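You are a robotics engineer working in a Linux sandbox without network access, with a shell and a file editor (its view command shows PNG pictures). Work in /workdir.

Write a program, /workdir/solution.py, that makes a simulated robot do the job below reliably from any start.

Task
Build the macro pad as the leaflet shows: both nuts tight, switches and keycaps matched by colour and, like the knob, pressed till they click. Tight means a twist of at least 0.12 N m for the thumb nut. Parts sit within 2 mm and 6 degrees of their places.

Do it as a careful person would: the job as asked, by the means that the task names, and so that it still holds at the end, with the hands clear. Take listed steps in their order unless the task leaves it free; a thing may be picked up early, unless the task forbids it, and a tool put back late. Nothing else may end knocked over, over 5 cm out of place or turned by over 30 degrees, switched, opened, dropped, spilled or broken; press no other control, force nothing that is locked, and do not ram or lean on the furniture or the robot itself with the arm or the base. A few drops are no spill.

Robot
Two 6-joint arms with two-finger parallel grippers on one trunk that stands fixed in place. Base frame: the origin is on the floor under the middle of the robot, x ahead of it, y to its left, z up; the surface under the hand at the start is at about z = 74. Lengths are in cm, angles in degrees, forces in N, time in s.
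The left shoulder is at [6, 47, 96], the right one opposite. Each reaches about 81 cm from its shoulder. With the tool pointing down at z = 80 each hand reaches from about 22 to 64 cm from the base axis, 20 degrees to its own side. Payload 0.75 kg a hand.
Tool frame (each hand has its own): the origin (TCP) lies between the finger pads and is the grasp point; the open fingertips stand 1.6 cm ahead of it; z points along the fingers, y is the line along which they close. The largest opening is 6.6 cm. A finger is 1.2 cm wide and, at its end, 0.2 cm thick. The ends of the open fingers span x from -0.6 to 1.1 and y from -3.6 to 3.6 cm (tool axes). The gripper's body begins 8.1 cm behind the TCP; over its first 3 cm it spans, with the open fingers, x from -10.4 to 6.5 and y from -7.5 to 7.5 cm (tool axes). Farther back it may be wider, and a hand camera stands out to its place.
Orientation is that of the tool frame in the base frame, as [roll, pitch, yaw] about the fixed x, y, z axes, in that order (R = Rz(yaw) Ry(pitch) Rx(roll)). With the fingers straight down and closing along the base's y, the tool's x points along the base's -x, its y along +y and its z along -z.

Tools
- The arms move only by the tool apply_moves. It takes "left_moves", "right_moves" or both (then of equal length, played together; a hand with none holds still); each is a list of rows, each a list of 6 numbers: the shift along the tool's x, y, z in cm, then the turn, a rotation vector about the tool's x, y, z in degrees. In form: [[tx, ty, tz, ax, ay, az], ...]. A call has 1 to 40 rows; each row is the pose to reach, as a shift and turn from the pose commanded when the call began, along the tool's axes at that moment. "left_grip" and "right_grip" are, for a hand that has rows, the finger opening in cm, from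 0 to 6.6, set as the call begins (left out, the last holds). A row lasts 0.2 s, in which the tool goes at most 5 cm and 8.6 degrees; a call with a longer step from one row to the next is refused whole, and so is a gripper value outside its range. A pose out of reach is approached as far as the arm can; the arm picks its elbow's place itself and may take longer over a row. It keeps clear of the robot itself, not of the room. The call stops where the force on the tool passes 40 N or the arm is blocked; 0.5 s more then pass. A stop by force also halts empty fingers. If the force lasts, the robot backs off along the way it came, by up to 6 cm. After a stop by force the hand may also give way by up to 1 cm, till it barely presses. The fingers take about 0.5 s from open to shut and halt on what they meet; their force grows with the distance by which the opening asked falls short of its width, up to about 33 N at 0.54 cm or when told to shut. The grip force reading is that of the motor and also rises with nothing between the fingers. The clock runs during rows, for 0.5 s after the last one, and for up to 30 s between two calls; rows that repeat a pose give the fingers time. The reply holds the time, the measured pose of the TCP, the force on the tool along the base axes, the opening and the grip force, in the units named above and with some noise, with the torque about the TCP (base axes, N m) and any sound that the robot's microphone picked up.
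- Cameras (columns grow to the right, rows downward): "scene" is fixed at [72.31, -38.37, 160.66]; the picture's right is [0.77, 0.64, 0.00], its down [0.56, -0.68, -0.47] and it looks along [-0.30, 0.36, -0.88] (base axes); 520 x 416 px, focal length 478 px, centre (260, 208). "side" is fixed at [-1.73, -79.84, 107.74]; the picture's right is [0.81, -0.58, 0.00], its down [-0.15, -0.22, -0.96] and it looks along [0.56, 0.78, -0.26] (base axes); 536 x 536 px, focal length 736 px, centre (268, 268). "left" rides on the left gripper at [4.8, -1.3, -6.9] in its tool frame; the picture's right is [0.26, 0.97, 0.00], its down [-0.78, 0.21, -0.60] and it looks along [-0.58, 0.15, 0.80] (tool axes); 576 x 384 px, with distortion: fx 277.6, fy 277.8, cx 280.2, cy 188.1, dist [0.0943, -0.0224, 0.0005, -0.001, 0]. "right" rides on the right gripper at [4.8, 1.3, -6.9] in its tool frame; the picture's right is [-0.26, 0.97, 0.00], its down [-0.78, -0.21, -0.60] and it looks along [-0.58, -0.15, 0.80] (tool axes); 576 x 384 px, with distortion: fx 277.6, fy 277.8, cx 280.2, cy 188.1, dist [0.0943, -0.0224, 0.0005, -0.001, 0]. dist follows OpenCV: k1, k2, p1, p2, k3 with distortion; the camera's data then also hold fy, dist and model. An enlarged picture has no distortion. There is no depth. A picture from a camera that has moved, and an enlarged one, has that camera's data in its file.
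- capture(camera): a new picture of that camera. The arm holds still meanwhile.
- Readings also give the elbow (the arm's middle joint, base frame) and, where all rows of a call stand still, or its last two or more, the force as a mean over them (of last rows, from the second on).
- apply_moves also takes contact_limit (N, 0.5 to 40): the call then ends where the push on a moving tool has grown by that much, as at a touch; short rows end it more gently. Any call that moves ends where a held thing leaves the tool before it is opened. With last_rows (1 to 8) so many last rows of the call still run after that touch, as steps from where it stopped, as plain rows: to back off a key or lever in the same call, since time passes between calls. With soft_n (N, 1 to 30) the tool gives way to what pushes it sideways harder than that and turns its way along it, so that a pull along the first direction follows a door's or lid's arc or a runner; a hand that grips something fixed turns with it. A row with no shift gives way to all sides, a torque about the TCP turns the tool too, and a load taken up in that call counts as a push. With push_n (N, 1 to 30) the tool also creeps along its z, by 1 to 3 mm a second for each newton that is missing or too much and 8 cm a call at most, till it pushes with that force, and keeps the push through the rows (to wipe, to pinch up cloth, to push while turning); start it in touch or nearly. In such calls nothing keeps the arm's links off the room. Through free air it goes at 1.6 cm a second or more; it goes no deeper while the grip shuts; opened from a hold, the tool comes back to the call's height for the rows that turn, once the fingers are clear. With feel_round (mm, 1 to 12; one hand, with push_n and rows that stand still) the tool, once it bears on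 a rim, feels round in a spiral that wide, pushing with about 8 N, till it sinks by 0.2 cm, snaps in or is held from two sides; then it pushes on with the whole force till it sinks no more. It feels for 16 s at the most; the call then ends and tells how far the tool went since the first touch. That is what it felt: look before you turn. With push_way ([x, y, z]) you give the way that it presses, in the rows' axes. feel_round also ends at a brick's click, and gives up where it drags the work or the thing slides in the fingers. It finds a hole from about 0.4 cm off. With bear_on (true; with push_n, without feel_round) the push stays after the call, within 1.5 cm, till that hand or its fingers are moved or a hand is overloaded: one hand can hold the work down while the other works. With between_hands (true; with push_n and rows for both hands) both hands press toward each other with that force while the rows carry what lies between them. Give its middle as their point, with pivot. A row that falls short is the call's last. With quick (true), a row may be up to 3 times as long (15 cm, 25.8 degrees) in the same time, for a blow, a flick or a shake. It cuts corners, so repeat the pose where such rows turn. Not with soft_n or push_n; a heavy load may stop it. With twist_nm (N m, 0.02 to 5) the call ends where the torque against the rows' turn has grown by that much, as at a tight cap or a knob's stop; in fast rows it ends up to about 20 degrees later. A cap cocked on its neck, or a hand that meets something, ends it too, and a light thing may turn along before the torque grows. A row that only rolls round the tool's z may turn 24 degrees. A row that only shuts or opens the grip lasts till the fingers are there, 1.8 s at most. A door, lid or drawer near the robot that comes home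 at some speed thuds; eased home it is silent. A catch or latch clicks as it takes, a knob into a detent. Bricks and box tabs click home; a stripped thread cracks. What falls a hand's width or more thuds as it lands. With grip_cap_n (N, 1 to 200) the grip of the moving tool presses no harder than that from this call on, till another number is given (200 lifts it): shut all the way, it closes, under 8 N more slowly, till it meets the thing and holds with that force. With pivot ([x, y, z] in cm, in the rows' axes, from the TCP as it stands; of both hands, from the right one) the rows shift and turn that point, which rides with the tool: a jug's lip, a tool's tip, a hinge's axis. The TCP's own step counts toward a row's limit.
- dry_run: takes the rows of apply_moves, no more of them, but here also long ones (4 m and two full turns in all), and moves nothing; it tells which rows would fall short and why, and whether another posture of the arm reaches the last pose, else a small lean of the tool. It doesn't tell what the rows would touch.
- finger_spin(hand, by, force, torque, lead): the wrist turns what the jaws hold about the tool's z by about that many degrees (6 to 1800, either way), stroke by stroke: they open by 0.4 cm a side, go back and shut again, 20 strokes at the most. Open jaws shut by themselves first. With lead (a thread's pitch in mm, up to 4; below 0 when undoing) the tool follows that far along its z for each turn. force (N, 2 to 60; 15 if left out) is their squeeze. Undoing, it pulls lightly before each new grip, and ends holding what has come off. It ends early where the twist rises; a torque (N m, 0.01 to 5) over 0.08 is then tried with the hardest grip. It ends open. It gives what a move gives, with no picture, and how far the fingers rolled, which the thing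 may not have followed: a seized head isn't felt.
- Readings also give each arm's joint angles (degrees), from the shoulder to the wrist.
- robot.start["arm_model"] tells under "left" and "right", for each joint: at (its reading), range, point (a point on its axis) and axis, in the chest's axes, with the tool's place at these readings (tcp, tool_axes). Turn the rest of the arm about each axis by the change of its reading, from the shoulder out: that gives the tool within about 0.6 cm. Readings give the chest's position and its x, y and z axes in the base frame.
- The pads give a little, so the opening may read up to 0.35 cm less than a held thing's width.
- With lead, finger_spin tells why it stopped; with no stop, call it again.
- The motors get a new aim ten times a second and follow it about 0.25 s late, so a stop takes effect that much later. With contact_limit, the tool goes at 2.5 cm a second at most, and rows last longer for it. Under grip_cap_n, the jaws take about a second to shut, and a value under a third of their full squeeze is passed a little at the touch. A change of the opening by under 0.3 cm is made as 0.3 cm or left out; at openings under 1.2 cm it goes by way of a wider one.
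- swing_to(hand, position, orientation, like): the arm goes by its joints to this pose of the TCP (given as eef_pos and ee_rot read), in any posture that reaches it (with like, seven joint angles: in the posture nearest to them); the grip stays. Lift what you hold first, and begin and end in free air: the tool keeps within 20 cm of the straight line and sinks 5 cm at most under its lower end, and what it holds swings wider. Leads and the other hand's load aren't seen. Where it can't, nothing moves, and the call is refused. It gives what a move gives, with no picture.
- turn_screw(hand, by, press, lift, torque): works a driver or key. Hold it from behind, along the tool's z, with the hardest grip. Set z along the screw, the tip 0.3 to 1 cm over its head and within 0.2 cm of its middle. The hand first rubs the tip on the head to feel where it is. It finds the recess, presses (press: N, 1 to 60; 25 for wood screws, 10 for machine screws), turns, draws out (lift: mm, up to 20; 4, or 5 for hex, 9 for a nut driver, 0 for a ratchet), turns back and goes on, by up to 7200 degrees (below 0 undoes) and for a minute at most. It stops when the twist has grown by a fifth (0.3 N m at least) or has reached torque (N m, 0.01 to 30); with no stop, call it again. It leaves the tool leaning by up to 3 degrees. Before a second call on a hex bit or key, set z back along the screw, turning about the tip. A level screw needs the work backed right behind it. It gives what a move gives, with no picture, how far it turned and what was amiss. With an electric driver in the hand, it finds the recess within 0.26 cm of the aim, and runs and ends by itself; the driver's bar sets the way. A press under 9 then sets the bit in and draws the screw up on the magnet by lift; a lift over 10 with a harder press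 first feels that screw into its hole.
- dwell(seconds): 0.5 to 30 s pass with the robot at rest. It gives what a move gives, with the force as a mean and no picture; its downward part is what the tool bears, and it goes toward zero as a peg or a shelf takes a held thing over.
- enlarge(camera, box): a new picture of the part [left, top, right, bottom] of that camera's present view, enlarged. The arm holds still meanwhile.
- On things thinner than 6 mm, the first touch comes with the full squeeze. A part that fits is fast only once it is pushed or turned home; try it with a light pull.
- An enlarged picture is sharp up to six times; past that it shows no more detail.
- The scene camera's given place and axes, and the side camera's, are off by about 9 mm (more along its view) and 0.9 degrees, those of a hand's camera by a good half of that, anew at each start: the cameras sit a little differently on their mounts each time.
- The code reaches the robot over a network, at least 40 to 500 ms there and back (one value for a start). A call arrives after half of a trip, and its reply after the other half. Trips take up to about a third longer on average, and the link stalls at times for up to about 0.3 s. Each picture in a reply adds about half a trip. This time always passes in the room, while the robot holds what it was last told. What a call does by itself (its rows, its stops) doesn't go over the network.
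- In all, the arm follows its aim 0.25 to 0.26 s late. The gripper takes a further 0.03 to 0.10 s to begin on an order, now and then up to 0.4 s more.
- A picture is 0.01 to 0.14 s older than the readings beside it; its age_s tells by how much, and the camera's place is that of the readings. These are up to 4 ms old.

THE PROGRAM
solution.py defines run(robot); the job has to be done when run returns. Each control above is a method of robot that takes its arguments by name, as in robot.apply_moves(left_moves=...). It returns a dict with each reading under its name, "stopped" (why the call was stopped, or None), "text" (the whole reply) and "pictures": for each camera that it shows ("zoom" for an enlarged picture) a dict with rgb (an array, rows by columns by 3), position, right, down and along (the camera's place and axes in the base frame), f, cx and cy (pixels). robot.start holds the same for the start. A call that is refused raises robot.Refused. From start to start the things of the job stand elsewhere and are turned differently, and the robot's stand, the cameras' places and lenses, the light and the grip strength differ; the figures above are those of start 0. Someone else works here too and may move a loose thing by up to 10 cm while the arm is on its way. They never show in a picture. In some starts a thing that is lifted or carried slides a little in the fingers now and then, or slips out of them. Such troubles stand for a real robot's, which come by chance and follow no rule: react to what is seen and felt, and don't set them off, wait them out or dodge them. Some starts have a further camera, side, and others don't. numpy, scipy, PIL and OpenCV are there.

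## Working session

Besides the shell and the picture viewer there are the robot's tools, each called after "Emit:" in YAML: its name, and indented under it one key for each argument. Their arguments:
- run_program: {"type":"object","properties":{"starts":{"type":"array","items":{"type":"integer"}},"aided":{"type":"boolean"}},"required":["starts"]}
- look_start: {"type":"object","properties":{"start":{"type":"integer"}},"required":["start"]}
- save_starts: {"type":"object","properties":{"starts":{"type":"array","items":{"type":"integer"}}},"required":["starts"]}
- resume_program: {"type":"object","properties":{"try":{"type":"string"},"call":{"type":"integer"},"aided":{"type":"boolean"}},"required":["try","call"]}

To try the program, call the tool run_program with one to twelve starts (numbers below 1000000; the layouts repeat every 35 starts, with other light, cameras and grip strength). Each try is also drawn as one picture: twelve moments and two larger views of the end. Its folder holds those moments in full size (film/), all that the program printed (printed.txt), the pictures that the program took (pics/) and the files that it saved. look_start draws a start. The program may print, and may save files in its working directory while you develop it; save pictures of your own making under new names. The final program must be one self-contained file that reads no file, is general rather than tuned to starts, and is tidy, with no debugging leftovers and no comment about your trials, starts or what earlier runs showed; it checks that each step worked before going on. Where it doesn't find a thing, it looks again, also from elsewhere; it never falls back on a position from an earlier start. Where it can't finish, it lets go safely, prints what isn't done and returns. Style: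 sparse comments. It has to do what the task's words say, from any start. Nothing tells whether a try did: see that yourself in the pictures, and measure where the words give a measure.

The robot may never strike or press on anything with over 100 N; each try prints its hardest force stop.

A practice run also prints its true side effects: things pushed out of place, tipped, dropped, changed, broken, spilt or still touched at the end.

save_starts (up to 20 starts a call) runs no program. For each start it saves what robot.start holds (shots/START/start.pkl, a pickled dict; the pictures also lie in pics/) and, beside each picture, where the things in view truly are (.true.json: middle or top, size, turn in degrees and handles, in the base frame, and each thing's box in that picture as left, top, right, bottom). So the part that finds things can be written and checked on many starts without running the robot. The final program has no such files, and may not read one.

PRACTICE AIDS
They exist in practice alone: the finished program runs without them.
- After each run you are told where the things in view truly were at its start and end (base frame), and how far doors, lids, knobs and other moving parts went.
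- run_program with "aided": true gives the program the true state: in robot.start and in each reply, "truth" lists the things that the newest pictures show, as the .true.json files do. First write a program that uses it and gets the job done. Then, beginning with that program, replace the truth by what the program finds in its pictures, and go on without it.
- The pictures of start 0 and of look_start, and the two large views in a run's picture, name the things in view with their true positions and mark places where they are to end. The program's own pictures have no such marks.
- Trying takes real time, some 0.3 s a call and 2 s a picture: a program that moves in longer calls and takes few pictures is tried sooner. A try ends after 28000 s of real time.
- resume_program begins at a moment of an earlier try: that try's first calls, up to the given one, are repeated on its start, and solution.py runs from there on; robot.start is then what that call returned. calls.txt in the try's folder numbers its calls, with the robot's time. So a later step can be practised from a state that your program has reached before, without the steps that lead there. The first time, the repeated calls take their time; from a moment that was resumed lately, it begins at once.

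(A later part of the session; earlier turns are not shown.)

```bash
cd /workdir && cat src/h_handle.py
```

```text
# ---------------------------------------------------------------- taking and putting down

# Height of the fingertips over a part's foot, and the opening that the jaws read on it.
HOLDS = {'switch': (0.1, 1.46), 'cap': (0.08, 1.73), 'nut': (0.1, 1.67), 'knob': (0.12, 1.8),
         'board': (0.03, 5.13), 'plate': (-0.45, 5.74)}
SWITCH_FITTING_HOLD = 0.33
LEANS = (-30, 47)
SPOTS = planar(np.mgrid[23:50:1.0, -16:45:1.0].reshape(2, -1).T)
REACH = 55.0


def tips(point, yaw=0.0, lean=0.0):
    return downward(point, yaw, lean) @ frame((-PAD_X, 0, -TIP_Z))


def standoff(thing):
    return 7.0 if thing.kind in LARGE else 4.5


def bottom(thing, grasp):
    """The points of a held part and of the fingertips, in the part's frame."""
    return np.r_[thing.shape.points, apply(inv(grasp), finger_points(HOLDS[thing.kind][1]))]


def landing(thing, grasp):
    """A held part's pose on the table at z = 0: as near to upright as the hand can lean."""
    lean = np.degrees(np.arctan2(grasp[2, 0], -grasp[2, 2]))
    left = wrap(lean - np.clip(wrap(lean - 8) + 8, *LEANS))
    if abs(left) < 1:
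        return np.eye(4)
    pose = frame(R=turn(grasp[1, :3] * left)) @ frame(-MIDDLE)
    return lifted(pose, -apply(pose, bottom(thing, grasp))[:, 2].min())


class Way:
    """How to take a thing: the tool's pose in the thing's frame, and where to put it if it cannot be fitted so."""

    def __init__(self, arm, thing, angle, lean=0, skew=0, shift=0, spare=0):
        self.arm, self.angle, self.lean, self.goal = arm, angle, lean, None
        self.plain = not (skew or shift or spare or thing.tipped) and arm.hand == 'left' and abs(lean) <= 15 * (thing.kind == 'board')
        self.low, self.width = HOLDS[thing.kind]
        self.low = SWITCH_FITTING_HOLD if self.plain and thing.kind == 'switch' else max(self.low, min(TABLE - thing.place[2], 0))
        self.opening = min(self.width + 1.4 + abs(skew) / 40, 6.6)
        self.cost = abs(skew) / 6 + abs(shift) / 2 + 2 * spare
        square_on, turned = tips(MIDDLE + (shift, 0, 0), 0, lean), flat(0, 0, 0, angle + skew)
        over_ground = (lifted(thing.pose, -thing.heights.min()) if thing.tipped else np.eye(4)) @ turned @ square_on
        drop = apply(over_ground, finger_points(self.opening))[:, 2].min() - self.low - spare
        square_on = square_on @ frame(UP * min(drop / max(-over_ground[2, 2], 0.3), 0.5 if thing.tipped else 9))
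        self.local = turned @ square_on
        self.grasp = inv(square_on) @ flat(0, 0, 0, -angle * (thing.kind in LARGE))
        self.slant = tilt_of(over_ground @ DOWN)


class Handler(Finder):
    def approachable(self, arm, pose, distance=4.5):
        return all(self.usable(arm, p) for p in (pose, self.backed(pose, distance), lifted(pose, 4)))

    def options(self, thing):
        """Angle of the jaws about the part's axis, lean about their line, skew to its sides, shift and extra height."""
        if thing.kind in LARGE:
            return itertools.product((0, 180), (0, 14, -14, 28, -28), (0,), (0, 2, -2, 3.8, -3.8)[:5 if thing.kind == 'board' else 3])
        angles = np.arange(0, 360, 90 if thing.kind not in ROUND else 30 if thing.spread is PROPPED else 15)
        spares = (0, 0.25, 0.5, 0.75) if thing.heights.min() > TABLE + 0.3 else (0,)
        if not thing.tipped:
            return itertools.product(angles, (0, 15, 30, 45), (0,) if thing.kind in ROUND else (0, -12, 12, -24, 24), (0,), spares)
        if thing.kind in ROUND and tilt_of(thing.pose) < 170:
            angles = np.degrees(np.arctan2(thing.pose[2, 1], thing.pose[2, 0])) + np.array([0, 180])
        slopes = np.abs([(thing.pose @ flat(0, 0, 0, angle))[2, 1] for angle in angles])
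        return itertools.product(angles[slopes < slopes.min() + 0.3], range(-180, 180, 6), (0,), (0,), spares)

    def open_ways(self, thing):
        ways = (Way(arm, thing, *option) for arm in self.arms if arm.reach(thing.spot) < 76 for option in self.options(thing))
        return [way for way in ways if way.slant < 55 and self.approachable(way.arm, thing.pose @ way.local, standoff(thing))]

    def gap_ways(self, thing):
        """Ways between the leaflet's boards, if need be with the open jaws set off to one side of the part."""
        arm, ways = min(self.arms, key=lambda arm: arm.reach(thing.spot)), []
        view = self.view_from_above(arm, np.array([self.leaflet + 2, thing.place[1], TABLE]), 34, head_on=True, width=40)
        if view is None:
            return ways
        self.confirm(arm, thing)
        clearance, options = self.gap_clearance(view, thing.place), self.options(thing)
        if not thing.tipped:
            angles = np.arange(-24, 25, 3) - yaw_of(thing.pose)
            skews = wrap(angles, 90) * (thing.kind not in ROUND)
            options = [(a - skew, lean, skew) for a, skew in zip(angles, skews) if abs(skew) < 25 for lean in (45, 52, 56, 60)]
        for option, aside in itertools.product(options, np.linspace(-1.6, 1.6, 9)):
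            way = Way(arm, thing, *option)
            pose = lifted(thing.pose @ way.local @ frame((0, aside, 0)), 0.3)
            way.local, way.opening = inv(thing.pose) @ pose, min(way.opening - 0.3 + 2 * abs(aside), 6.6)
            points = apply(pose, hand_points(way.opening))
            room, stops = clearance(points), (pose, self.backed(pose, 4.5), lifted(pose, 3))
            if room > -0.9 and points[:, 2].min() > TABLE + 0.25 and all(
                    q is not None and q[2] > 30 and q[4] > 13 and self.outside(arm, stop) is not None
                    for stop, q in zip(stops, map(arm.solve, stops))):
                way.cost += 4 * max(1.4 - room, 0) ** 2 + abs(aside) / 2
                ways.append(way)
        return ways

    def ways(self, thing):
        """All ways to take a thing, the best first."""
        ways = self.open_ways(thing)
        if not ways and thing.kind not in LARGE and thing.place[0] > self.leaflet - 2:
            ways = self.gap_ways(thing)
        for way in ways:
            arm, pose = way.arm, thing.pose @ way.local
            room = min(self.room(self.backed(pose, d), way.opening, thing) for d in (0, 1.5))
            if room < 0.3 and thing.kind not in LARGE:
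                way.opening -= 0.6
                room = min(self.room(self.backed(pose, d), way.opening, thing) for d in (0, 1.5)) - 0.15
            failed = sum(who is arm and norm(turn_of(inv(before) @ pose)) < 13 for who, before in thing.failures)
            way.cost += (way.slant / (50 if thing.tipped else 14) + tilt_of(landing(thing, way.grasp)) / 8 + 6 * failed
                         + abs(arm.solve(pose)[5]) / 90 + max(0.8 - room, 0) + 30 * max(0.15 - room, 0))
        return sorted(ways, key=lambda way: way.cost)

    def placings(self, kind, grasp, seat):
        """Poses on the pad at which the builder can set a part that it holds so, the best first."""
        turns = range(0, 360, 360 if kind in LARGE else 30 if kind in ROUND else 90)
        options = []
        for angle in turns:
            home = seat @ flat(0, 0, 0, angle)
            pose = self.pad.pose @ home @ inv(grasp)
            if self.approachable(self.builder, pose):
                crosswise = abs(pose[:3, 1] @ self.pad.pose[:3, 1])
                options.append((abs(self.builder.solve(pose)[5]) / 180 - 3 * crosswise * (kind != 'nut'), home))
        return [home for _, home in sorted(options, key=lambda option: option[0])]

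    def direct(self, thing, way, seat):
        return way.plain and bool(self.placings(thing.kind, way.grasp, seat))

    def free_pose(self, arm, thing, grasp, seat=None, shunned=()):
        """A clear place on the table where this arm can put a thing and the builder can take it."""
        others = [t for t in self.things() + [self.tray, *shunned] if t is not thing]
        others += [Thing('knob', flat(spot.real, spot.imag)) for spot in self.hints]
        lying = landing(thing, grasp)
        tool, wanted = lying @ inv(grasp), 2.5 + np.ptp(thing.half) + 2 * (tilt_of(lying) > 1)
        room = np.min([t.margin(SPOTS) for t in others], 0) - thing.half.min()
        cost = (0.1 * np.abs(SPOTS - thing.spot) + 2 * np.maximum(wanted - room, 0) + 0.3 * np.maximum(28 - SPOTS.real, 0)
                + 0.5 * np.maximum(self.builder.reach(SPOTS) - REACH + 4, 0))
        good = np.flatnonzero((room > 1.5) & (self.builder.reach(SPOTS) < REACH) & (SPOTS.real < self.leaflet - 9)
                              & (arm.reach(SPOTS) < 57 + 20 * norm(tool[:2, 2])))
        trial, heading = copy.copy(thing), yaw_of(tool @ DOWN)
        for k in good[np.argsort(cost[good])][:200]:
            point = (SPOTS[k].real, SPOTS[k].imag, TABLE)
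            for angle in (0, -30, 30, -60, 60, -90, 90, -120, 120):
                trial.pose = flat(*point, arm.bearing(point) + angle - heading)
                if any(t.margin(trial.rim()).min() < 1.2 or trial.margin(t.spot) < 2.2 for t in others):
                    continue
                if self.approachable(arm, trial.pose @ tool) and self.room(trial.pose @ tool, 6.6, thing) > 0.4 and (
                        seat is None or any(self.direct(trial, way, seat) and self.approachable(self.builder, trial.pose @ way.local)
                                            for way in (Way(self.builder, trial, angle) for angle in (0, 180)))):
                    return trial.pose
        return None

    def choose(self, thing, seat=None, shunned=()):
        """The best way to fit a part straight away, or else to bring it to a better place."""
        ways = self.ways(thing)
        for way in ways:
            if seat is not None and way.cost < ways[0].cost + 5 and self.direct(thing, way, seat):
                return way
        tried = set()
        for way in ways:
            if (way.arm, way.lean) not in tried:
                tried.add((way.arm, way.lean))
                way.goal = self.free_pose(way.arm, thing, way.grasp, seat, shunned)
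                if way.goal is not None:
                    return way
        raise Trouble(f'no way to take the {thing}')

    def follow_hints(self):
        """Look round the places where a part went missing or may have been covered."""
        views = self.survey([(spot.real + dx, spot.imag) for spot in self.hints for dx in (-5.5, 5.5)])
        self.hints = []
        self.scan(views)
        return views

    def locate(self, kind, colour=None):
        """A loose part of this kind and colour, searched for if none is known."""
        def known():
            return max((t for t in self.loose if (t.kind, t.colour) == (kind, colour)), key=lambda t: t.score, default=None)

        if kind in LARGE and not known():
            self.loose.append(self.find_large(kind, self.survey(SURVEYS[0])))
        for everywhere in (False, True):
            if not known() and everywhere:
                self.searches += 1
                views = self.survey(SURVEYS[self.searches % 2], (0, 25, -25, 40, -40)[self.searches % 5])
                self.scan(views)
            elif not known():
                views = self.follow_hints()
            if not known():
                self.hunt(kind, colour, views)
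        if not known():
            raise Trouble(f'the {kind} is not to be found')
        return known()

    def forget(self, thing):
        self.loose = [t for t in self.loose if t is not thing]
        self.hints.append(thing.spot)

    def confirm_large(self, arm, thing):
        view = View(arm, thing.place, 20)
        found = self.sight(view, thing, 1.5, (-5, 0, 5))
        if found:
            self.world.move(thing, view.camera() @ found.pose)
            self.world.update(view, thing, found)
        elif not self.seek(thing, 10):
            self.loose.remove(thing)
        return found is not None

    def confirm_small(self, arm, thing):
        view, colour = View(arm, thing.middle, 8), thing.colour
        kind, found = identify(view, thing.middle * (1, 1, 0) + TABLE * UP, 1.5)
        anyhow = self.stray(view, thing.kind, colour, thing.middle, 1.5)
        pose = self.rested(view, thing.kind, anyhow)
        lead = 0.04 if tilt_of(pose) < 30 and pose[2, 3] < TABLE + 0.5 else -0.03
        if (tilt_of(pose) > 8 or pose[2, 3] > TABLE + 0.5) and anyhow.score > max(found.score + lead, 0.48):
            spin = yaw_of(inv(pose) @ thing.pose)
            thing.spread = PROPPED
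            self.world.move(thing, pose @ flat(0, 0, 0, spin if thing.kind in ROUND else 90 * round(spin / 90)))
            return True
        seen, found = self.enter(view, kind, found) if found.score > (0.43 if kind == thing.kind else 0.55) else (None, None)
        if seen is not thing:
            self.forget(thing)
            return False
        self.world.move(thing, view.camera() @ found.pose)
        self.world.update(view, thing, found)
        return thing.colour == colour

    def confirm(self, arm, thing):
        """Look closely at a part below the hand; False if it is not as it was thought to be."""
        before = thing.pose
        there = (self.confirm_large if thing.kind in LARGE else self.confirm_small)(arm, thing)
        shift = gap(before, thing.pose)
        return there and norm(shift[:3]) < 1.2 and norm(shift[3:]) < 12

    def close_in(self, arm, pose, narrow=False, slack=0.25, overshoot=1.0):
        """Bring the open fingers down to a grasp."""
        over = lifted(pose, 0.65 + slack if narrow else 0.4)
        check(arm.follow(arm.line(arm.tool(), self.backed(over, 1.5)) + arm.line(self.backed(over, 1.5), over, 0.5)))
        for again in range(3):
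            if again:
                check(arm.slide(over))
            arm.settle(over, side=0.12 if narrow else 0.25, height=0.35)
            height = arm.sink(pose)
            if height > -overshoot:
                break
        if height > slack:
            raise Trouble('the fingers do not get down beside the part')

    def take(self, thing, way):
        arm = way.arm
        thing.failures.append((arm, thing.pose @ way.local))
        self.travel(arm, self.backed(thing.pose @ way.local, standoff(thing)), way.opening)
        # A grazing look tells the distance worse than the one from above did.
        if (way.slant < 50 or thing.tipped) and not self.confirm(arm, thing):
            thing.failures.pop()
            return False
        pose = thing.pose @ way.local
        self.close_in(arm, pose, thing.kind in LARGE or self.overreach(pose) > 0, 0.35 - min(way.low, 0.1) + 0.25 * thing.tipped,
                      0.07 if thing.kind == 'switch' and way.goal is None else 1.0)
        arm.stay(0, 3)
        thing.grasp = way.grasp.copy()
        thing.grasp[::2, 3] = apply(inv(arm.tool()), thing.place)[::2]
        if abs(arm.reading('width') - way.width) > 0.22:
            if arm.reading('width') < 0.6:
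                self.forget(thing)
            arm.stay(way.opening, 2)
            arm.slide(self.backed(pose, 3))
            return False
        self.loose.remove(thing)
        self.held, self.holder, thing.failures = thing, arm, []
        check(arm.slide(lifted(arm.tool(), 3)))
        return True

    def gauge(self):
        """Measure how the held part lies in the fingers; False if that cannot be made out."""
        arm, thing = self.holder, self.held
        view = View(arm, apply(arm.tool() @ thing.grasp, MIDDLE), 22 if thing.kind in LARGE else 5)
        pose = inv(arm.mount()) @ thing.grasp
        found = fit(view, thing.shape, pose, (0.2, 0.03, 0.06, 1, 5, 2), 0.25)
        if found.score < 0.6 or norm(gap(pose, found.pose)[:3]) > 0.2:
            poses = [pose @ step((0, 0, 0, 0, angle, 0)) for angle in (0, -8, 8, -16, 16)]
            found = max(found, search(view, thing.shape, poses, 1.0, (0.5, 0.05, 0.5, 1, 8, 2), 0.05)[0], key=lambda f: f.score)
        if found.score > 0.42:
            thing.grasp = arm.mount() @ found.pose
        return found.score > 0.42

    def let_go(self, play=0.8):
        arm, thing = self.holder, self.held
        if not arm.clicked:
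            arm.play([arm.joints()])
        arm.stay(arm.reading('width') + play + 0.15, 2)
        if arm.clicked:
            arm.play([arm.joints()])
        self.world.move(thing, arm.tool() @ thing.grasp)
        self.held = None
        check(arm.slide(self.backed(arm.tool(), 3.5), pace=1.0))

    def put_down(self, goal):
        arm, thing = self.holder, self.held
        lying = landing(thing, thing.grasp)
        self.travel(arm, lifted(goal @ lying @ inv(thing.grasp), 3))
        self.gauge()
        pose = goal @ lying @ inv(thing.grasp)
        pose = lifted(pose, TABLE - apply(goal @ lying, bottom(thing, thing.grasp))[:, 2].min())
        check(arm.slide(lifted(pose, 0.45), pace=1.0))
        if arm.sink(lifted(pose, -0.15)) > 0.55 and planar(goal[:3, 3]) not in self.hints:
            self.hints.append(planar(goal[:3, 3]))
            raise Trouble(f'something lies where the {thing} was to go')
        self.loose.append(thing)
        if thing.kind not in LARGE:
            thing.rest, thing.spread = goal, RESTING if tilt_of(lying) < 45 else PROPPED
        self.let_go(1.2)

    def fetch(self, kind, colour, seat):
        """Get a part into the builder's hand so that it can be set on its seat."""
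        for _ in range(14):
            thing = self.locate(kind, colour)
            way = self.choose(thing, seat)
            if self.take(thing, way):
                if way.goal is None:
                    return thing
                self.put_down(way.goal)
        raise Trouble(f'the {kind} cannot be got hold of')
```

```bash
cd /workdir && cat src/i_tow.py src/j_build.py; cat dev/driver.py dev/droptest.py
```

```text
# ---------------------------------------------------------------- bringing the case within reach

WHEELBASE, STRIDE = 13.2, 1.5
HEADINGS = np.exp(2j * np.pi * np.arange(16) / 16)
LANDMARKS = planar([*SEATS.values(), ENCODER, *STUDS])


def tow_paths(centre, axis, steps=14):
    """The case trails a stud like a trailer: its centre, axis and that stud by start, stud, heading and step."""
    end = np.array([-1, 1])[:, None]
    forward = axis[:, None, None] * end * np.ones(len(HEADINGS))
    hitch, track = centre[:, None, None] + STUDS[1][0] * forward, []
    for _ in range(steps):
        hitch = hitch + STRIDE * HEADINGS
        forward = forward * np.exp(1j * STRIDE / WHEELBASE * (HEADINGS / forward).imag)
        track.append((hitch - STUDS[1][0] * forward, forward * end, hitch))
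    return np.moveaxis(track, 0, -1)


class Tower(Handler):
    def shortfall(self, centre, axis):
        """How far the seats of a case so placed lie outside the builder's working area."""
        spots = np.asarray(centre)[..., None] + np.asarray(axis)[..., None] * LANDMARKS
        return np.max([self.builder.reach(spots) - REACH, 24 - spots.real, spots.real - self.leaflet + 8], (0, -1))

    def tow_plans(self):
        """First legs of the cheapest tows in one or two legs: the stud, its course, and the case's poses."""
        things, half = [self.tray, *self.loose], self.pad.half
        tolls = np.array([1000] + [{'plate': 1000, 'board': 25}.get(t.kind, 6) for t in self.loose])
        rims = [t.rim() if t.kind in (*LARGE, 'tray') else np.array([t.spot]) for t in things]
        start = np.array([self.pad.spot]), np.exp(1j * np.radians([yaw_of(self.pad.pose)]))
        needs = [min(margin(rim, *start, half).min() - 0.3, 1.2 if len(rim) > 1 else 2.3) for rim in rims]

        def leg(centre, axis, swept):
            centre, axis, hitch = tow_paths(centre, axis)
            room = np.stack([margin(rim, centre[..., None], axis[..., None], half).min(-1) for rim in rims], -1)
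            swept = np.logical_or.accumulate(room < needs, 3) | swept[:, None, None, None]
            nose = centre.real + half[0] * np.abs(axis.real) + half[1] * np.abs(axis.imag)
            reach = np.min([np.maximum.accumulate(arm.reach(hitch), -1) for arm in self.arms], 0)
            pushed = np.maximum(-(HEADINGS[:, None] / (hitch - centre)).real * STUDS[1][0] - 0.4, 0)
            strain = 0.35 + 2 * pushed + 100 * (np.diff(nose, prepend=nose[..., :1]) > 0) * (nose > self.leaflet - 1)
            cost = 4 + np.cumsum(strain + 100 * (reach > 69) + 100 * (hitch.real < 23), -1)
            crowded = (np.maximum(2.8 - room, 0) * ~swept) @ [8 * (t.kind in LARGE) for t in things]
            total = cost + swept @ tolls + crowded + 15 * np.maximum(self.shortfall(centre, axis) + 0.5, 0)
            return centre, axis, hitch, swept, cost, total

        centre, axis, hitch, swept, cost, best = (a[0] for a in leg(*start, np.zeros((1, len(things)), bool)))
        onward = (cost + swept @ tolls < best.min()) & (np.arange(cost.shape[-1]) % 2 == 1)
        last = leg(centre[onward], axis[onward], swept[onward])
        second = (last[5] + cost[onward][:, None, None, None]).reshape(onward.sum(), cost.size)
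        direct, slots = best.copy(), np.cumsum(onward).reshape(best.shape) - 1
        best[onward] = np.minimum(best[onward], second.min(1))
        for end, heading, k in zip(*np.unravel_index(np.argsort(best, None)[:60], best.shape)):
            track = list(zip(centre[end, heading, :k + 1], axis[end, heading, :k + 1]))
            if best[end, heading, k] < direct[end, heading, k]:
                slot = slots[end, heading, k]
                *choice, n = np.unravel_index(second[slot].argmin(), best.shape)
                track += zip(last[0][(slot, *choice)][:n + 1], last[1][(slot, *choice)][:n + 1])
            poses = [flat(c.real, c.imag, TABLE, np.degrees(np.angle(a))) for c, a in track]
            in_way = [t for t, hit in zip(things, swept[end, heading, k]) if hit]
            if self.tray not in in_way:
                yield end, HEADINGS[heading] * STRIDE * (k + 1), poses, in_way

    def pinches(self, end, course):
        """An arm and its tool's pose, in the pad's frame, that can pinch this stud and draw it along."""
        nut = self.nuts[end] is not None
        foot = (DECK + 0.1 if self.stage > 1 else RIM + 0.1) + 0.3 * nut
        for lean, angle, arm in itertools.product((0, 15, 30, 42, 50), (0, -20, 20, -40, 40, -65, 65, -90, 90), self.arms):
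            slope = np.radians(lean)
            point = apply(self.pad.pose, (*STUDS[end], foot + 0.2 + 0.5 * np.sin(slope)))
            pose = tips(point, arm.bearing(point) + angle, lean) @ frame((0, 0, 0.2 * np.sin(slope)))
            if self.room(pose, 3.0 if nut else 2.2) > 0.1 and all(
                    self.approachable(arm, frame((s.real, s.imag, 0)) @ pose) for s in course * np.linspace(0, 1, 4)):
                return arm, inv(self.pad.pose) @ pose, 3.0 if nut else 2.2
        return None

    def check_pad(self):
        view = self.view_from_above(self.builder, self.pad.place, 26, self.builder.bearing(self.pad.place), width=26)
        if not (view and self.sight_pad(view, 3.0, range(-16, 17, 8)) or self.seek(self.pad, 10) or self.seek(self.pad, 18)):
            raise Trouble('the case is not to be found')

    def tow(self, arm, local, opening, course, poses):
        self.travel(arm, self.backed(self.pad.pose @ local, 6), opening)
        before = self.pad.spot
        if not self.sight_pad(View(arm, self.pad.place + RIM * UP, 22), 2.0) or abs(self.pad.spot - before) > 1.5:
            return self.check_pad()
        self.close_in(arm, self.pad.pose @ local)
        arm.stay(0, 3)
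        start = arm.tool()
        if arm.reading('width') > 0.2:
            arm.slide(frame((course.real, course.imag, 0)) @ start, pace=0.7, loaded=True)
            arm.play([arm.joints()])
        strides = round(abs(planar(arm.tool()[:3, 3] - start[:3, 3])) / STRIDE)
        arm.stay(opening + 0.6, 2)
        self.world.move(self.pad, [self.pad.pose, *poses][min(strides, len(poses))])
        check(arm.slide(self.backed(arm.tool(), 4)))
        self.check_pad()

    def bring_pad(self):
        """Draw the case into the builder's working area, first clearing what lies in its way."""
        for _ in range(16):
            if self.shortfall(self.pad.spot, np.exp(1j * np.radians(yaw_of(self.pad.pose)))) < 1.2:
                return
            for end, course, poses, in_way in self.tow_plans():
                pinch = self.pinches(end, course)
                if pinch:
                    break
            else:
                raise Trouble('the case cannot be drawn within reach')
            if not in_way:
                self.tow(*pinch, course, poses)
                continue
            way = self.choose(in_way[0], shunned=[Thing('case', pose) for pose in poses])
            if self.take(in_way[0], way):
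                self.put_down(way.goal)
            else:
                self.follow_hints()
        raise Trouble('the case does not come within reach')


# ---------------------------------------------------------------- building the pad

ORDER = ('yellow', 'orange', 'red', 'pink', 'purple', 'blue', 'green')
# Height of a part's foot when home; above that: where it first meets the pad, counts as entered, and comes to rest.
FITS = {'board': (FLOOR, 0.6, 0.3, 0.0), 'plate': (RIM, 1.5, 0.45, 0.0), 'nut': (DECK, 1.0, 0.7, 0.5),
        'switch': (RIM, 0.5, 0.27, 0.15), 'cap': (RIM + 1.15, 0.35, 0.235, 0.12), 'knob': (FLOOR + 1.2, 1.37, 0.6, 0.12)}
TOPS = {'switch': 1.15, 'cap': 1.15, 'knob': 1.66}
STROKE, TIGHT = (140, -115), 0.175
PROBES = np.r_[0, 0, 0.08 * HEADINGS[[0, 8, 4, 12]], 0.15 * HEADINGS[[2, 10, 6, 14]]]


class Job(Tower):
    def offer(self, seat):
        """Enter the held part into its seat."""
        arm, thing = self.builder, self.held
        _, entry, entered, rest = FITS[thing.kind]
        home = self.placings(thing.kind, thing.grasp, seat)[0]
        for attempt, probe in enumerate(PROBES):
            if attempt % 4 == 0:
                above = lifted(self.pad.pose @ home @ inv(thing.grasp), entry + 3)
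                asides = [(x, y, 0) for y in (7.5, -8.5) for x in (0, 3, -3)] * (thing.kind in LARGE)
                self.travel(arm, next((above @ frame(p) for p in asides if self.usable(arm, above @ frame(p))), above))
                if not self.gauge():
                    raise Trouble(f'the {thing} lies askew in the fingers')
                if not self.sight_pad(View(arm, apply(self.pad.pose, home[:3, 3]), 24 if thing.kind in LARGE else 12)):
                    raise Trouble('the pad is not where it was')
                if thing.kind in LARGE:
                    check(arm.slide(above))
            pose, point = frame((probe.real, probe.imag, 0)) @ self.pad.pose @ home @ inv(thing.grasp), thing.grasp[:3, 3]
            check(arm.slide(lifted(pose, entry + 0.35), pace=1.0))
            arm.settle(lifted(pose, entry + 0.3), point, 0.08)
            # The fingertips meet the plate before a switch is fully in.
            hold = apply(inv(thing.grasp), (PAD_X, 0, TIP_Z))[2]
            enough = np.clip(entry + 0.08 - hold, entered, 0.35) if thing.kind == 'switch' else entered
            if arm.sink(lifted(pose, rest - 0.15), point) + rest - 0.15 < enough:
                return
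        raise Trouble(f'the {thing} does not enter its place')

    def hover(self, seat, height):
        """Stand the empty hand over a seat, its fingers closing across the rows of keys."""
        grasp = inv(tips(height * UP))
        pose = self.pad.pose @ self.placings('cap', grasp, seat)[0] @ inv(grasp)
        self.travel(self.builder, lifted(pose, 3.5), 3.0)
        return inv(self.pad.pose) @ pose

    def judge(self, view, base, kind, seat, heights):
        spread = (0.2, 0.2, 0.3, 5, 5, 3) if kind in LARGE else (0.03, 0.03, 0.5, 2, 2, 2)
        found = max((fit(view, SHAPES[kind], base @ lifted(seat, h), spread, 0.15, [(self.pad.shape, base)], spacing=3)
                     for h in heights), key=lambda f: f.score)
        return found.score, gap(base @ seat, found.pose)

    def inspect(self, kind, seat, heights=(0.0,)):
        """How high a part stands over its seat, seen in one picture with the pad; None if it is not there."""
        view = View(self.builder, apply(self.pad.pose, seat[:3, 3] + 0.5 * UP), 22 if kind in LARGE else 11)
        pad = self.sight_pad(view, blockers=[(SHAPES[kind], view.local(self.pad.pose @ lifted(seat, heights[-1] / 2)))])
        if pad is None:
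            raise Trouble('the pad is not where it was')
        score, off = self.judge(view, pad.pose, kind, seat, heights)
        if kind == 'switch':
            score = (score + self.judge(view, pad.pose, 'stem', seat @ step(off), (0,))[0]) / 2
        elif kind == 'cap':
            score = (score + 0.9 - self.judge(view, pad.pose, 'stem', lifted(seat, -TOPS['switch']), (0,))[0]) / 2
        square_in = norm(off[:2]) < 0.16 and off[2] > -0.25 and norm(off[3:5]) < (2.5 if kind in LARGE else 6)
        return off[2] if square_in and score > (0.42 if kind in ROUND else 0.52) else None

    def mount(self, kind, seat):
        self.pad.shape = self.pad.shape.joined(SHAPES[kind], seat, kind != 'plate')
        self.world.move(self.pad, self.pad.pose)
        self.filled += [seat] * (kind not in LARGE)

    def begin(self, again, seat, height):
        """Have the pad within reach; after a trouble, look for it first and stand the hand over the seat."""
        if again:
            self.check_pad()
        self.bring_pad()
        if again:
            self.hover(seat, height)

    def lay(self, again, kind):
        arm, seat = self.builder, frame(FITS[kind][0] * UP)
        self.begin(again, seat, 4)
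        height = self.inspect(kind, seat) if again else None
        if height is None or height > 0.3:
            thing = self.fetch(kind, None, seat)
            self.hints.append(thing.spot)
            self.offer(seat)
            self.let_go(0.7)
            self.loose.append(thing)
            check(arm.slide(lifted(arm.tool(), 4)))
            height = self.inspect(kind, seat)
            if height is None or height > 0.3:
                raise Trouble(f'the {kind} does not lie flat in its place')
        self.loose = [t for t in self.loose if t.kind != kind]
        self.mount(kind, seat)
        self.stage += 1

    def stroke(self, seat, height):
        """Grip the nut and turn it clockwise for one stroke; whether it is tight."""
        arm, centre = self.builder, apply(self.pad.pose, seat[:3, 3] + (max(height, 0) + 0.35) * UP)

        def at(angle, above=0.0):
            return tips(centre + above * UP, arm.bearing(centre) + angle)

        def angle_now():
            return wrap(yaw_of(arm.tool() @ DOWN) - arm.bearing(centre))

        if arm.tool()[2, 3] > at(0, 1.5)[2, 3]:
            self.travel(arm, at(STROKE[0], 2), 2.8)
            check(arm.slide(at(STROKE[0], 0.3), pace=0.6))
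        else:
            way_back = STROKE[0] - angle_now()
            check(arm.follow([arm.solve(at(STROKE[0] - way_back * (1 - s), 0.2)) for s in easing(way_back / 18)], quick=True))
        arm.settle(at(STROKE[0], 0.2), side=0.13, height=0.3)
        arm.sink(at(STROKE[0]), near=0.15)
        arm.stay(0, 2)
        if abs(arm.reading('width') - HOLDS['nut'][1]) > 0.22:
            raise Trouble('the nut is not between the fingers')
        guard = {'twist_nm': 0.12} if height < 0.22 else {}
        reply = arm.play([arm.solve(at(a)) for a in np.linspace(*STROKE, 34)[1:]], loaded=True, **guard)
        twists = [0.0, 0.0]
        if arm.reading('width') > 1 and (reply['stopped'] or height < 0.1 and arm.reading('ft_torque')[2] > 0.11):
            for angle in np.arange(angle_now(), -163, -5)[1:9]:
                check(arm.play([arm.solve(at(angle))], hold=2, loaded=True))
                twists.append(arm.reading('ft_torque')[2])
                if sorted(twists)[-2] > TIGHT + 0.04:
                    break
        arm.stay(2.8, 2)
        return np.mean(sorted(twists)[-2:]) > TIGHT

    def screw(self, again, end):
        arm, seat, heights = self.builder, frame((*STUDS[end], DECK)), (0, 0.25, 0.5, 0.75)
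        self.begin(again, seat, 1)
        if not again or self.inspect('nut', seat, heights) is None:
            self.fetch('nut', None, seat)
            self.offer(seat)
            self.let_go(1.0)
        tight = False
        for _ in range(8):
            height = self.inspect('nut', seat, heights)
            if height is None:
                self.hints.append(planar(apply(self.pad.pose, seat[:3, 3])))
                raise Trouble('the nut is not on its stud')
            if tight and height < 0.14:
                self.nuts[end] = True
                return self.mount('nut', seat)
            tight = any(self.stroke(seat, height - 0.057 * k) for k in range(3))
            check(arm.slide(lifted(arm.tool(), 3.5)))
        raise Trouble('the nut does not run down')

    def bear(self, limit):
        """Bear down harder and harder till it clicks."""
        arm, top = self.builder, self.builder.tool()[2, 3]
        for _ in range(10):
            if arm.clicked or arm.reading('wrist_force')[2] > limit or top - arm.tool()[2, 3] > 0.6 or arm.lean(5)['stopped']:
                break

    def press(self, pose):
        """Press a part home with the fingertips on its top."""
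        arm = self.builder
        check(arm.slide(lifted(pose, 0.8), pace=1.0, grip=0.65))
        arm.settle(lifted(pose, 0.7), side=0.08)
        arm.sink(lifted(pose, -0.3))
        self.bear(32)
        arm.play([arm.joints()])
        check(arm.slide(lifted(pose, 1.5), pace=1.0))

    def click(self, again, kind, colour, place):
        arm, seat, heights = self.builder, frame((*place, FITS[kind][0])), (0, 0.2, 0.4)
        self.begin(again, seat, TOPS[kind])
        if not again or self.inspect(kind, seat, heights) is None:
            self.fetch(kind, colour, seat)
            arm.clicked = False
            self.offer(seat)
            if kind != 'switch':
                self.bear(15)
            self.let_go()
        for presses in range(4):
            on_top = self.hover(seat, TOPS[kind])
            height = self.inspect(kind, seat, heights)
            if height is None:
                self.hints.append(planar(apply(self.pad.pose, seat[:3, 3])))
                raise Trouble(f'the {kind} is not in its place')
            if height < 0.2 and (arm.clicked or presses > 1):
                return self.mount(kind, seat)
            self.press(lifted(self.pad.pose @ on_top, height))
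        raise Trouble(f'the {kind} does not click home')

    def recover(self):
        """Empty the hands and raise them."""
        thing, arm = self.held, self.holder
        if thing is not None and arm.reading('width') < 0.6:
            self.held = None
            self.world.move(thing, arm.tool() @ thing.grasp)
            self.loose += [thing] * (thing.kind in LARGE)
            self.hints.append(thing.spot)
        for arm in self.arms:
            if not arm.parked:
                arm.play([arm.joints()])
                if self.held is None and arm.reading('width') < 2.5:
                    arm.stay(2.6, 2)
                arm.slide(lifted(arm.tool(), np.clip(TABLE + 9 - arm.tool()[2, 3], 0.5, 4)), pace=1.0)
        if self.held is not None:
            goal = self.free_pose(self.holder, thing, thing.grasp)
            if goal is None:
                raise Trouble(f'there is no room to put the {thing} down')
            self.put_down(goal)

    def steps(self):
        yield 'finding the parts', self.find_all
        yield 'the board', self.lay, 'board'
        yield 'the plate', self.lay, 'plate'
        for end in (0, 1):
            yield f'nut {end + 1}', self.screw, end
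        for kind in ('switch', 'cap'):
            for colour in ORDER:
                yield f'the {colour} {kind}', self.click, kind, colour, SEATS[colour]
        yield 'the knob', self.click, 'knob', None, ENCODER

    def persist(self, name, action, *arguments):
        self.builder.clicked = False
        for attempt in range(8):
            try:
                if attempt:
                    self.recover()
                action(attempt > 0, *arguments)
                return True
            except Exception as trouble:
                print(f'{name}: {str(trouble).splitlines()[0][:90]}')
        return False

    def withdraw(self):
        """Let go of everything and take the hands away."""
        for action in (self.recover, self.release, *(functools.partial(self.park, arm) for arm in self.arms)):
            try:
                action()
            except Exception as trouble:
                print(f'withdrawing: {trouble}')

    def release(self):
        if self.held is not None:
            arm = self.holder
            arm.sink(lifted(arm.tool(), -3))
            self.let_go()


def run(robot):
    job = Job(robot)
    steps = list(job.steps())
    while steps and job.persist(*steps[0]):
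        steps.pop(0)
    job.withdraw()
    print('Not done: ' + ', '.join(step[0] for step in steps) if steps else 'The macro pad is built.')
import sys; sys.path.insert(0,'/workdir/dev')
from load import load; load(globals()); exec(open('/workdir/dev/wrap.py').read())
trace(Job,'take','put_down','tow','find_large','survey','offer','persist','recover','stroke','press')
def run(robot):
    drive(Job(robot))
import sys; sys.path.insert(0,'/workdir/dev')
from load import load; load(globals()); exec(open('/workdir/dev/wrap.py').read())
trace(Job,'take','put_down','tow','find_large','survey','offer','persist','recover','press','hunt','locate')
DUE=[None];JOB=[None]
_follow=Arm.follow
def follow(s,path,**k):
    job=JOB[0]
    if DUE[0] is not None and job.held is not None and job.held.kind not in LARGE and SEAT[0] is not None and len(path)>12:
        P=[s.tool(q) for q in path];over=[job.pad.margin(planar(p[:3,3]))<0.1 for p in P]
        ks=[i for i in range(3,len(path)-1) if over[i]==DUE[0]] or [len(path)-2]
        i=int(RNG.choice(ks));DUE[0]=None;_follow(s,path[:i-1],**k);s.play(path[i-1:i+2],grip=s.reading('width')+1.2);s.stay(0,3)
        log('## DROP',job.held,P[i][:3,3],'over pad'*bool(over[i]));dump(job,f'{NCALL[0]}_drop.pk');raise Trouble('injected drop')
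    return _follow(s,path,**k)
Arm.follow=follow
def nut(job,again,end):
    arm,seat,heights=job.builder,frame((*STUDS[end],DECK)),(0,.25,.5,.75)
    job.begin(again,seat,1)
    if not again or job.inspect('nut',seat,heights) is None:
        job.fetch('nut',None,seat);job.offer(seat);job.let_go(1.0)
    h=job.inspect('nut',seat,heights)
    if h is None:raise Trouble('nut not on stud')
    job.nuts[end]=True;job.mount('nut',lifted(seat,h))
def run(robot):
    global RNG
    job=JOB[0]=Job(robot);RNG=np.random.default_rng(int(abs(robot.start['left_eef_pos'][0])*1000))
    st=list(job.steps());st=st[:3]+[('nut',functools.partial(nut,job),0)]+st[5:9]+st[12:15]+st[19:]
    try:
        for k,a in enumerate(st):
            if k:dump(job,f'{NCALL[0]}_s{k}.pkl')
            SEAT[0]=None;DUE[0]=bool(RNG.random()<0.4) if k>2 and RNG.random()<0.8 else None
            n=NCALL[0];ok=job.persist(*a);log('== STEP',a[0],ok,NCALL[0]-n)
            if not ok:
                print('FAILED',a[0]);DUE[0]=None
                if k<3:break
                job.recover()
            if not k:listing(job)
        job.withdraw()
    except Cap:print('CAP')
    print('end cpu',round(time.process_time()),'real',round(time.time()-T0))
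```

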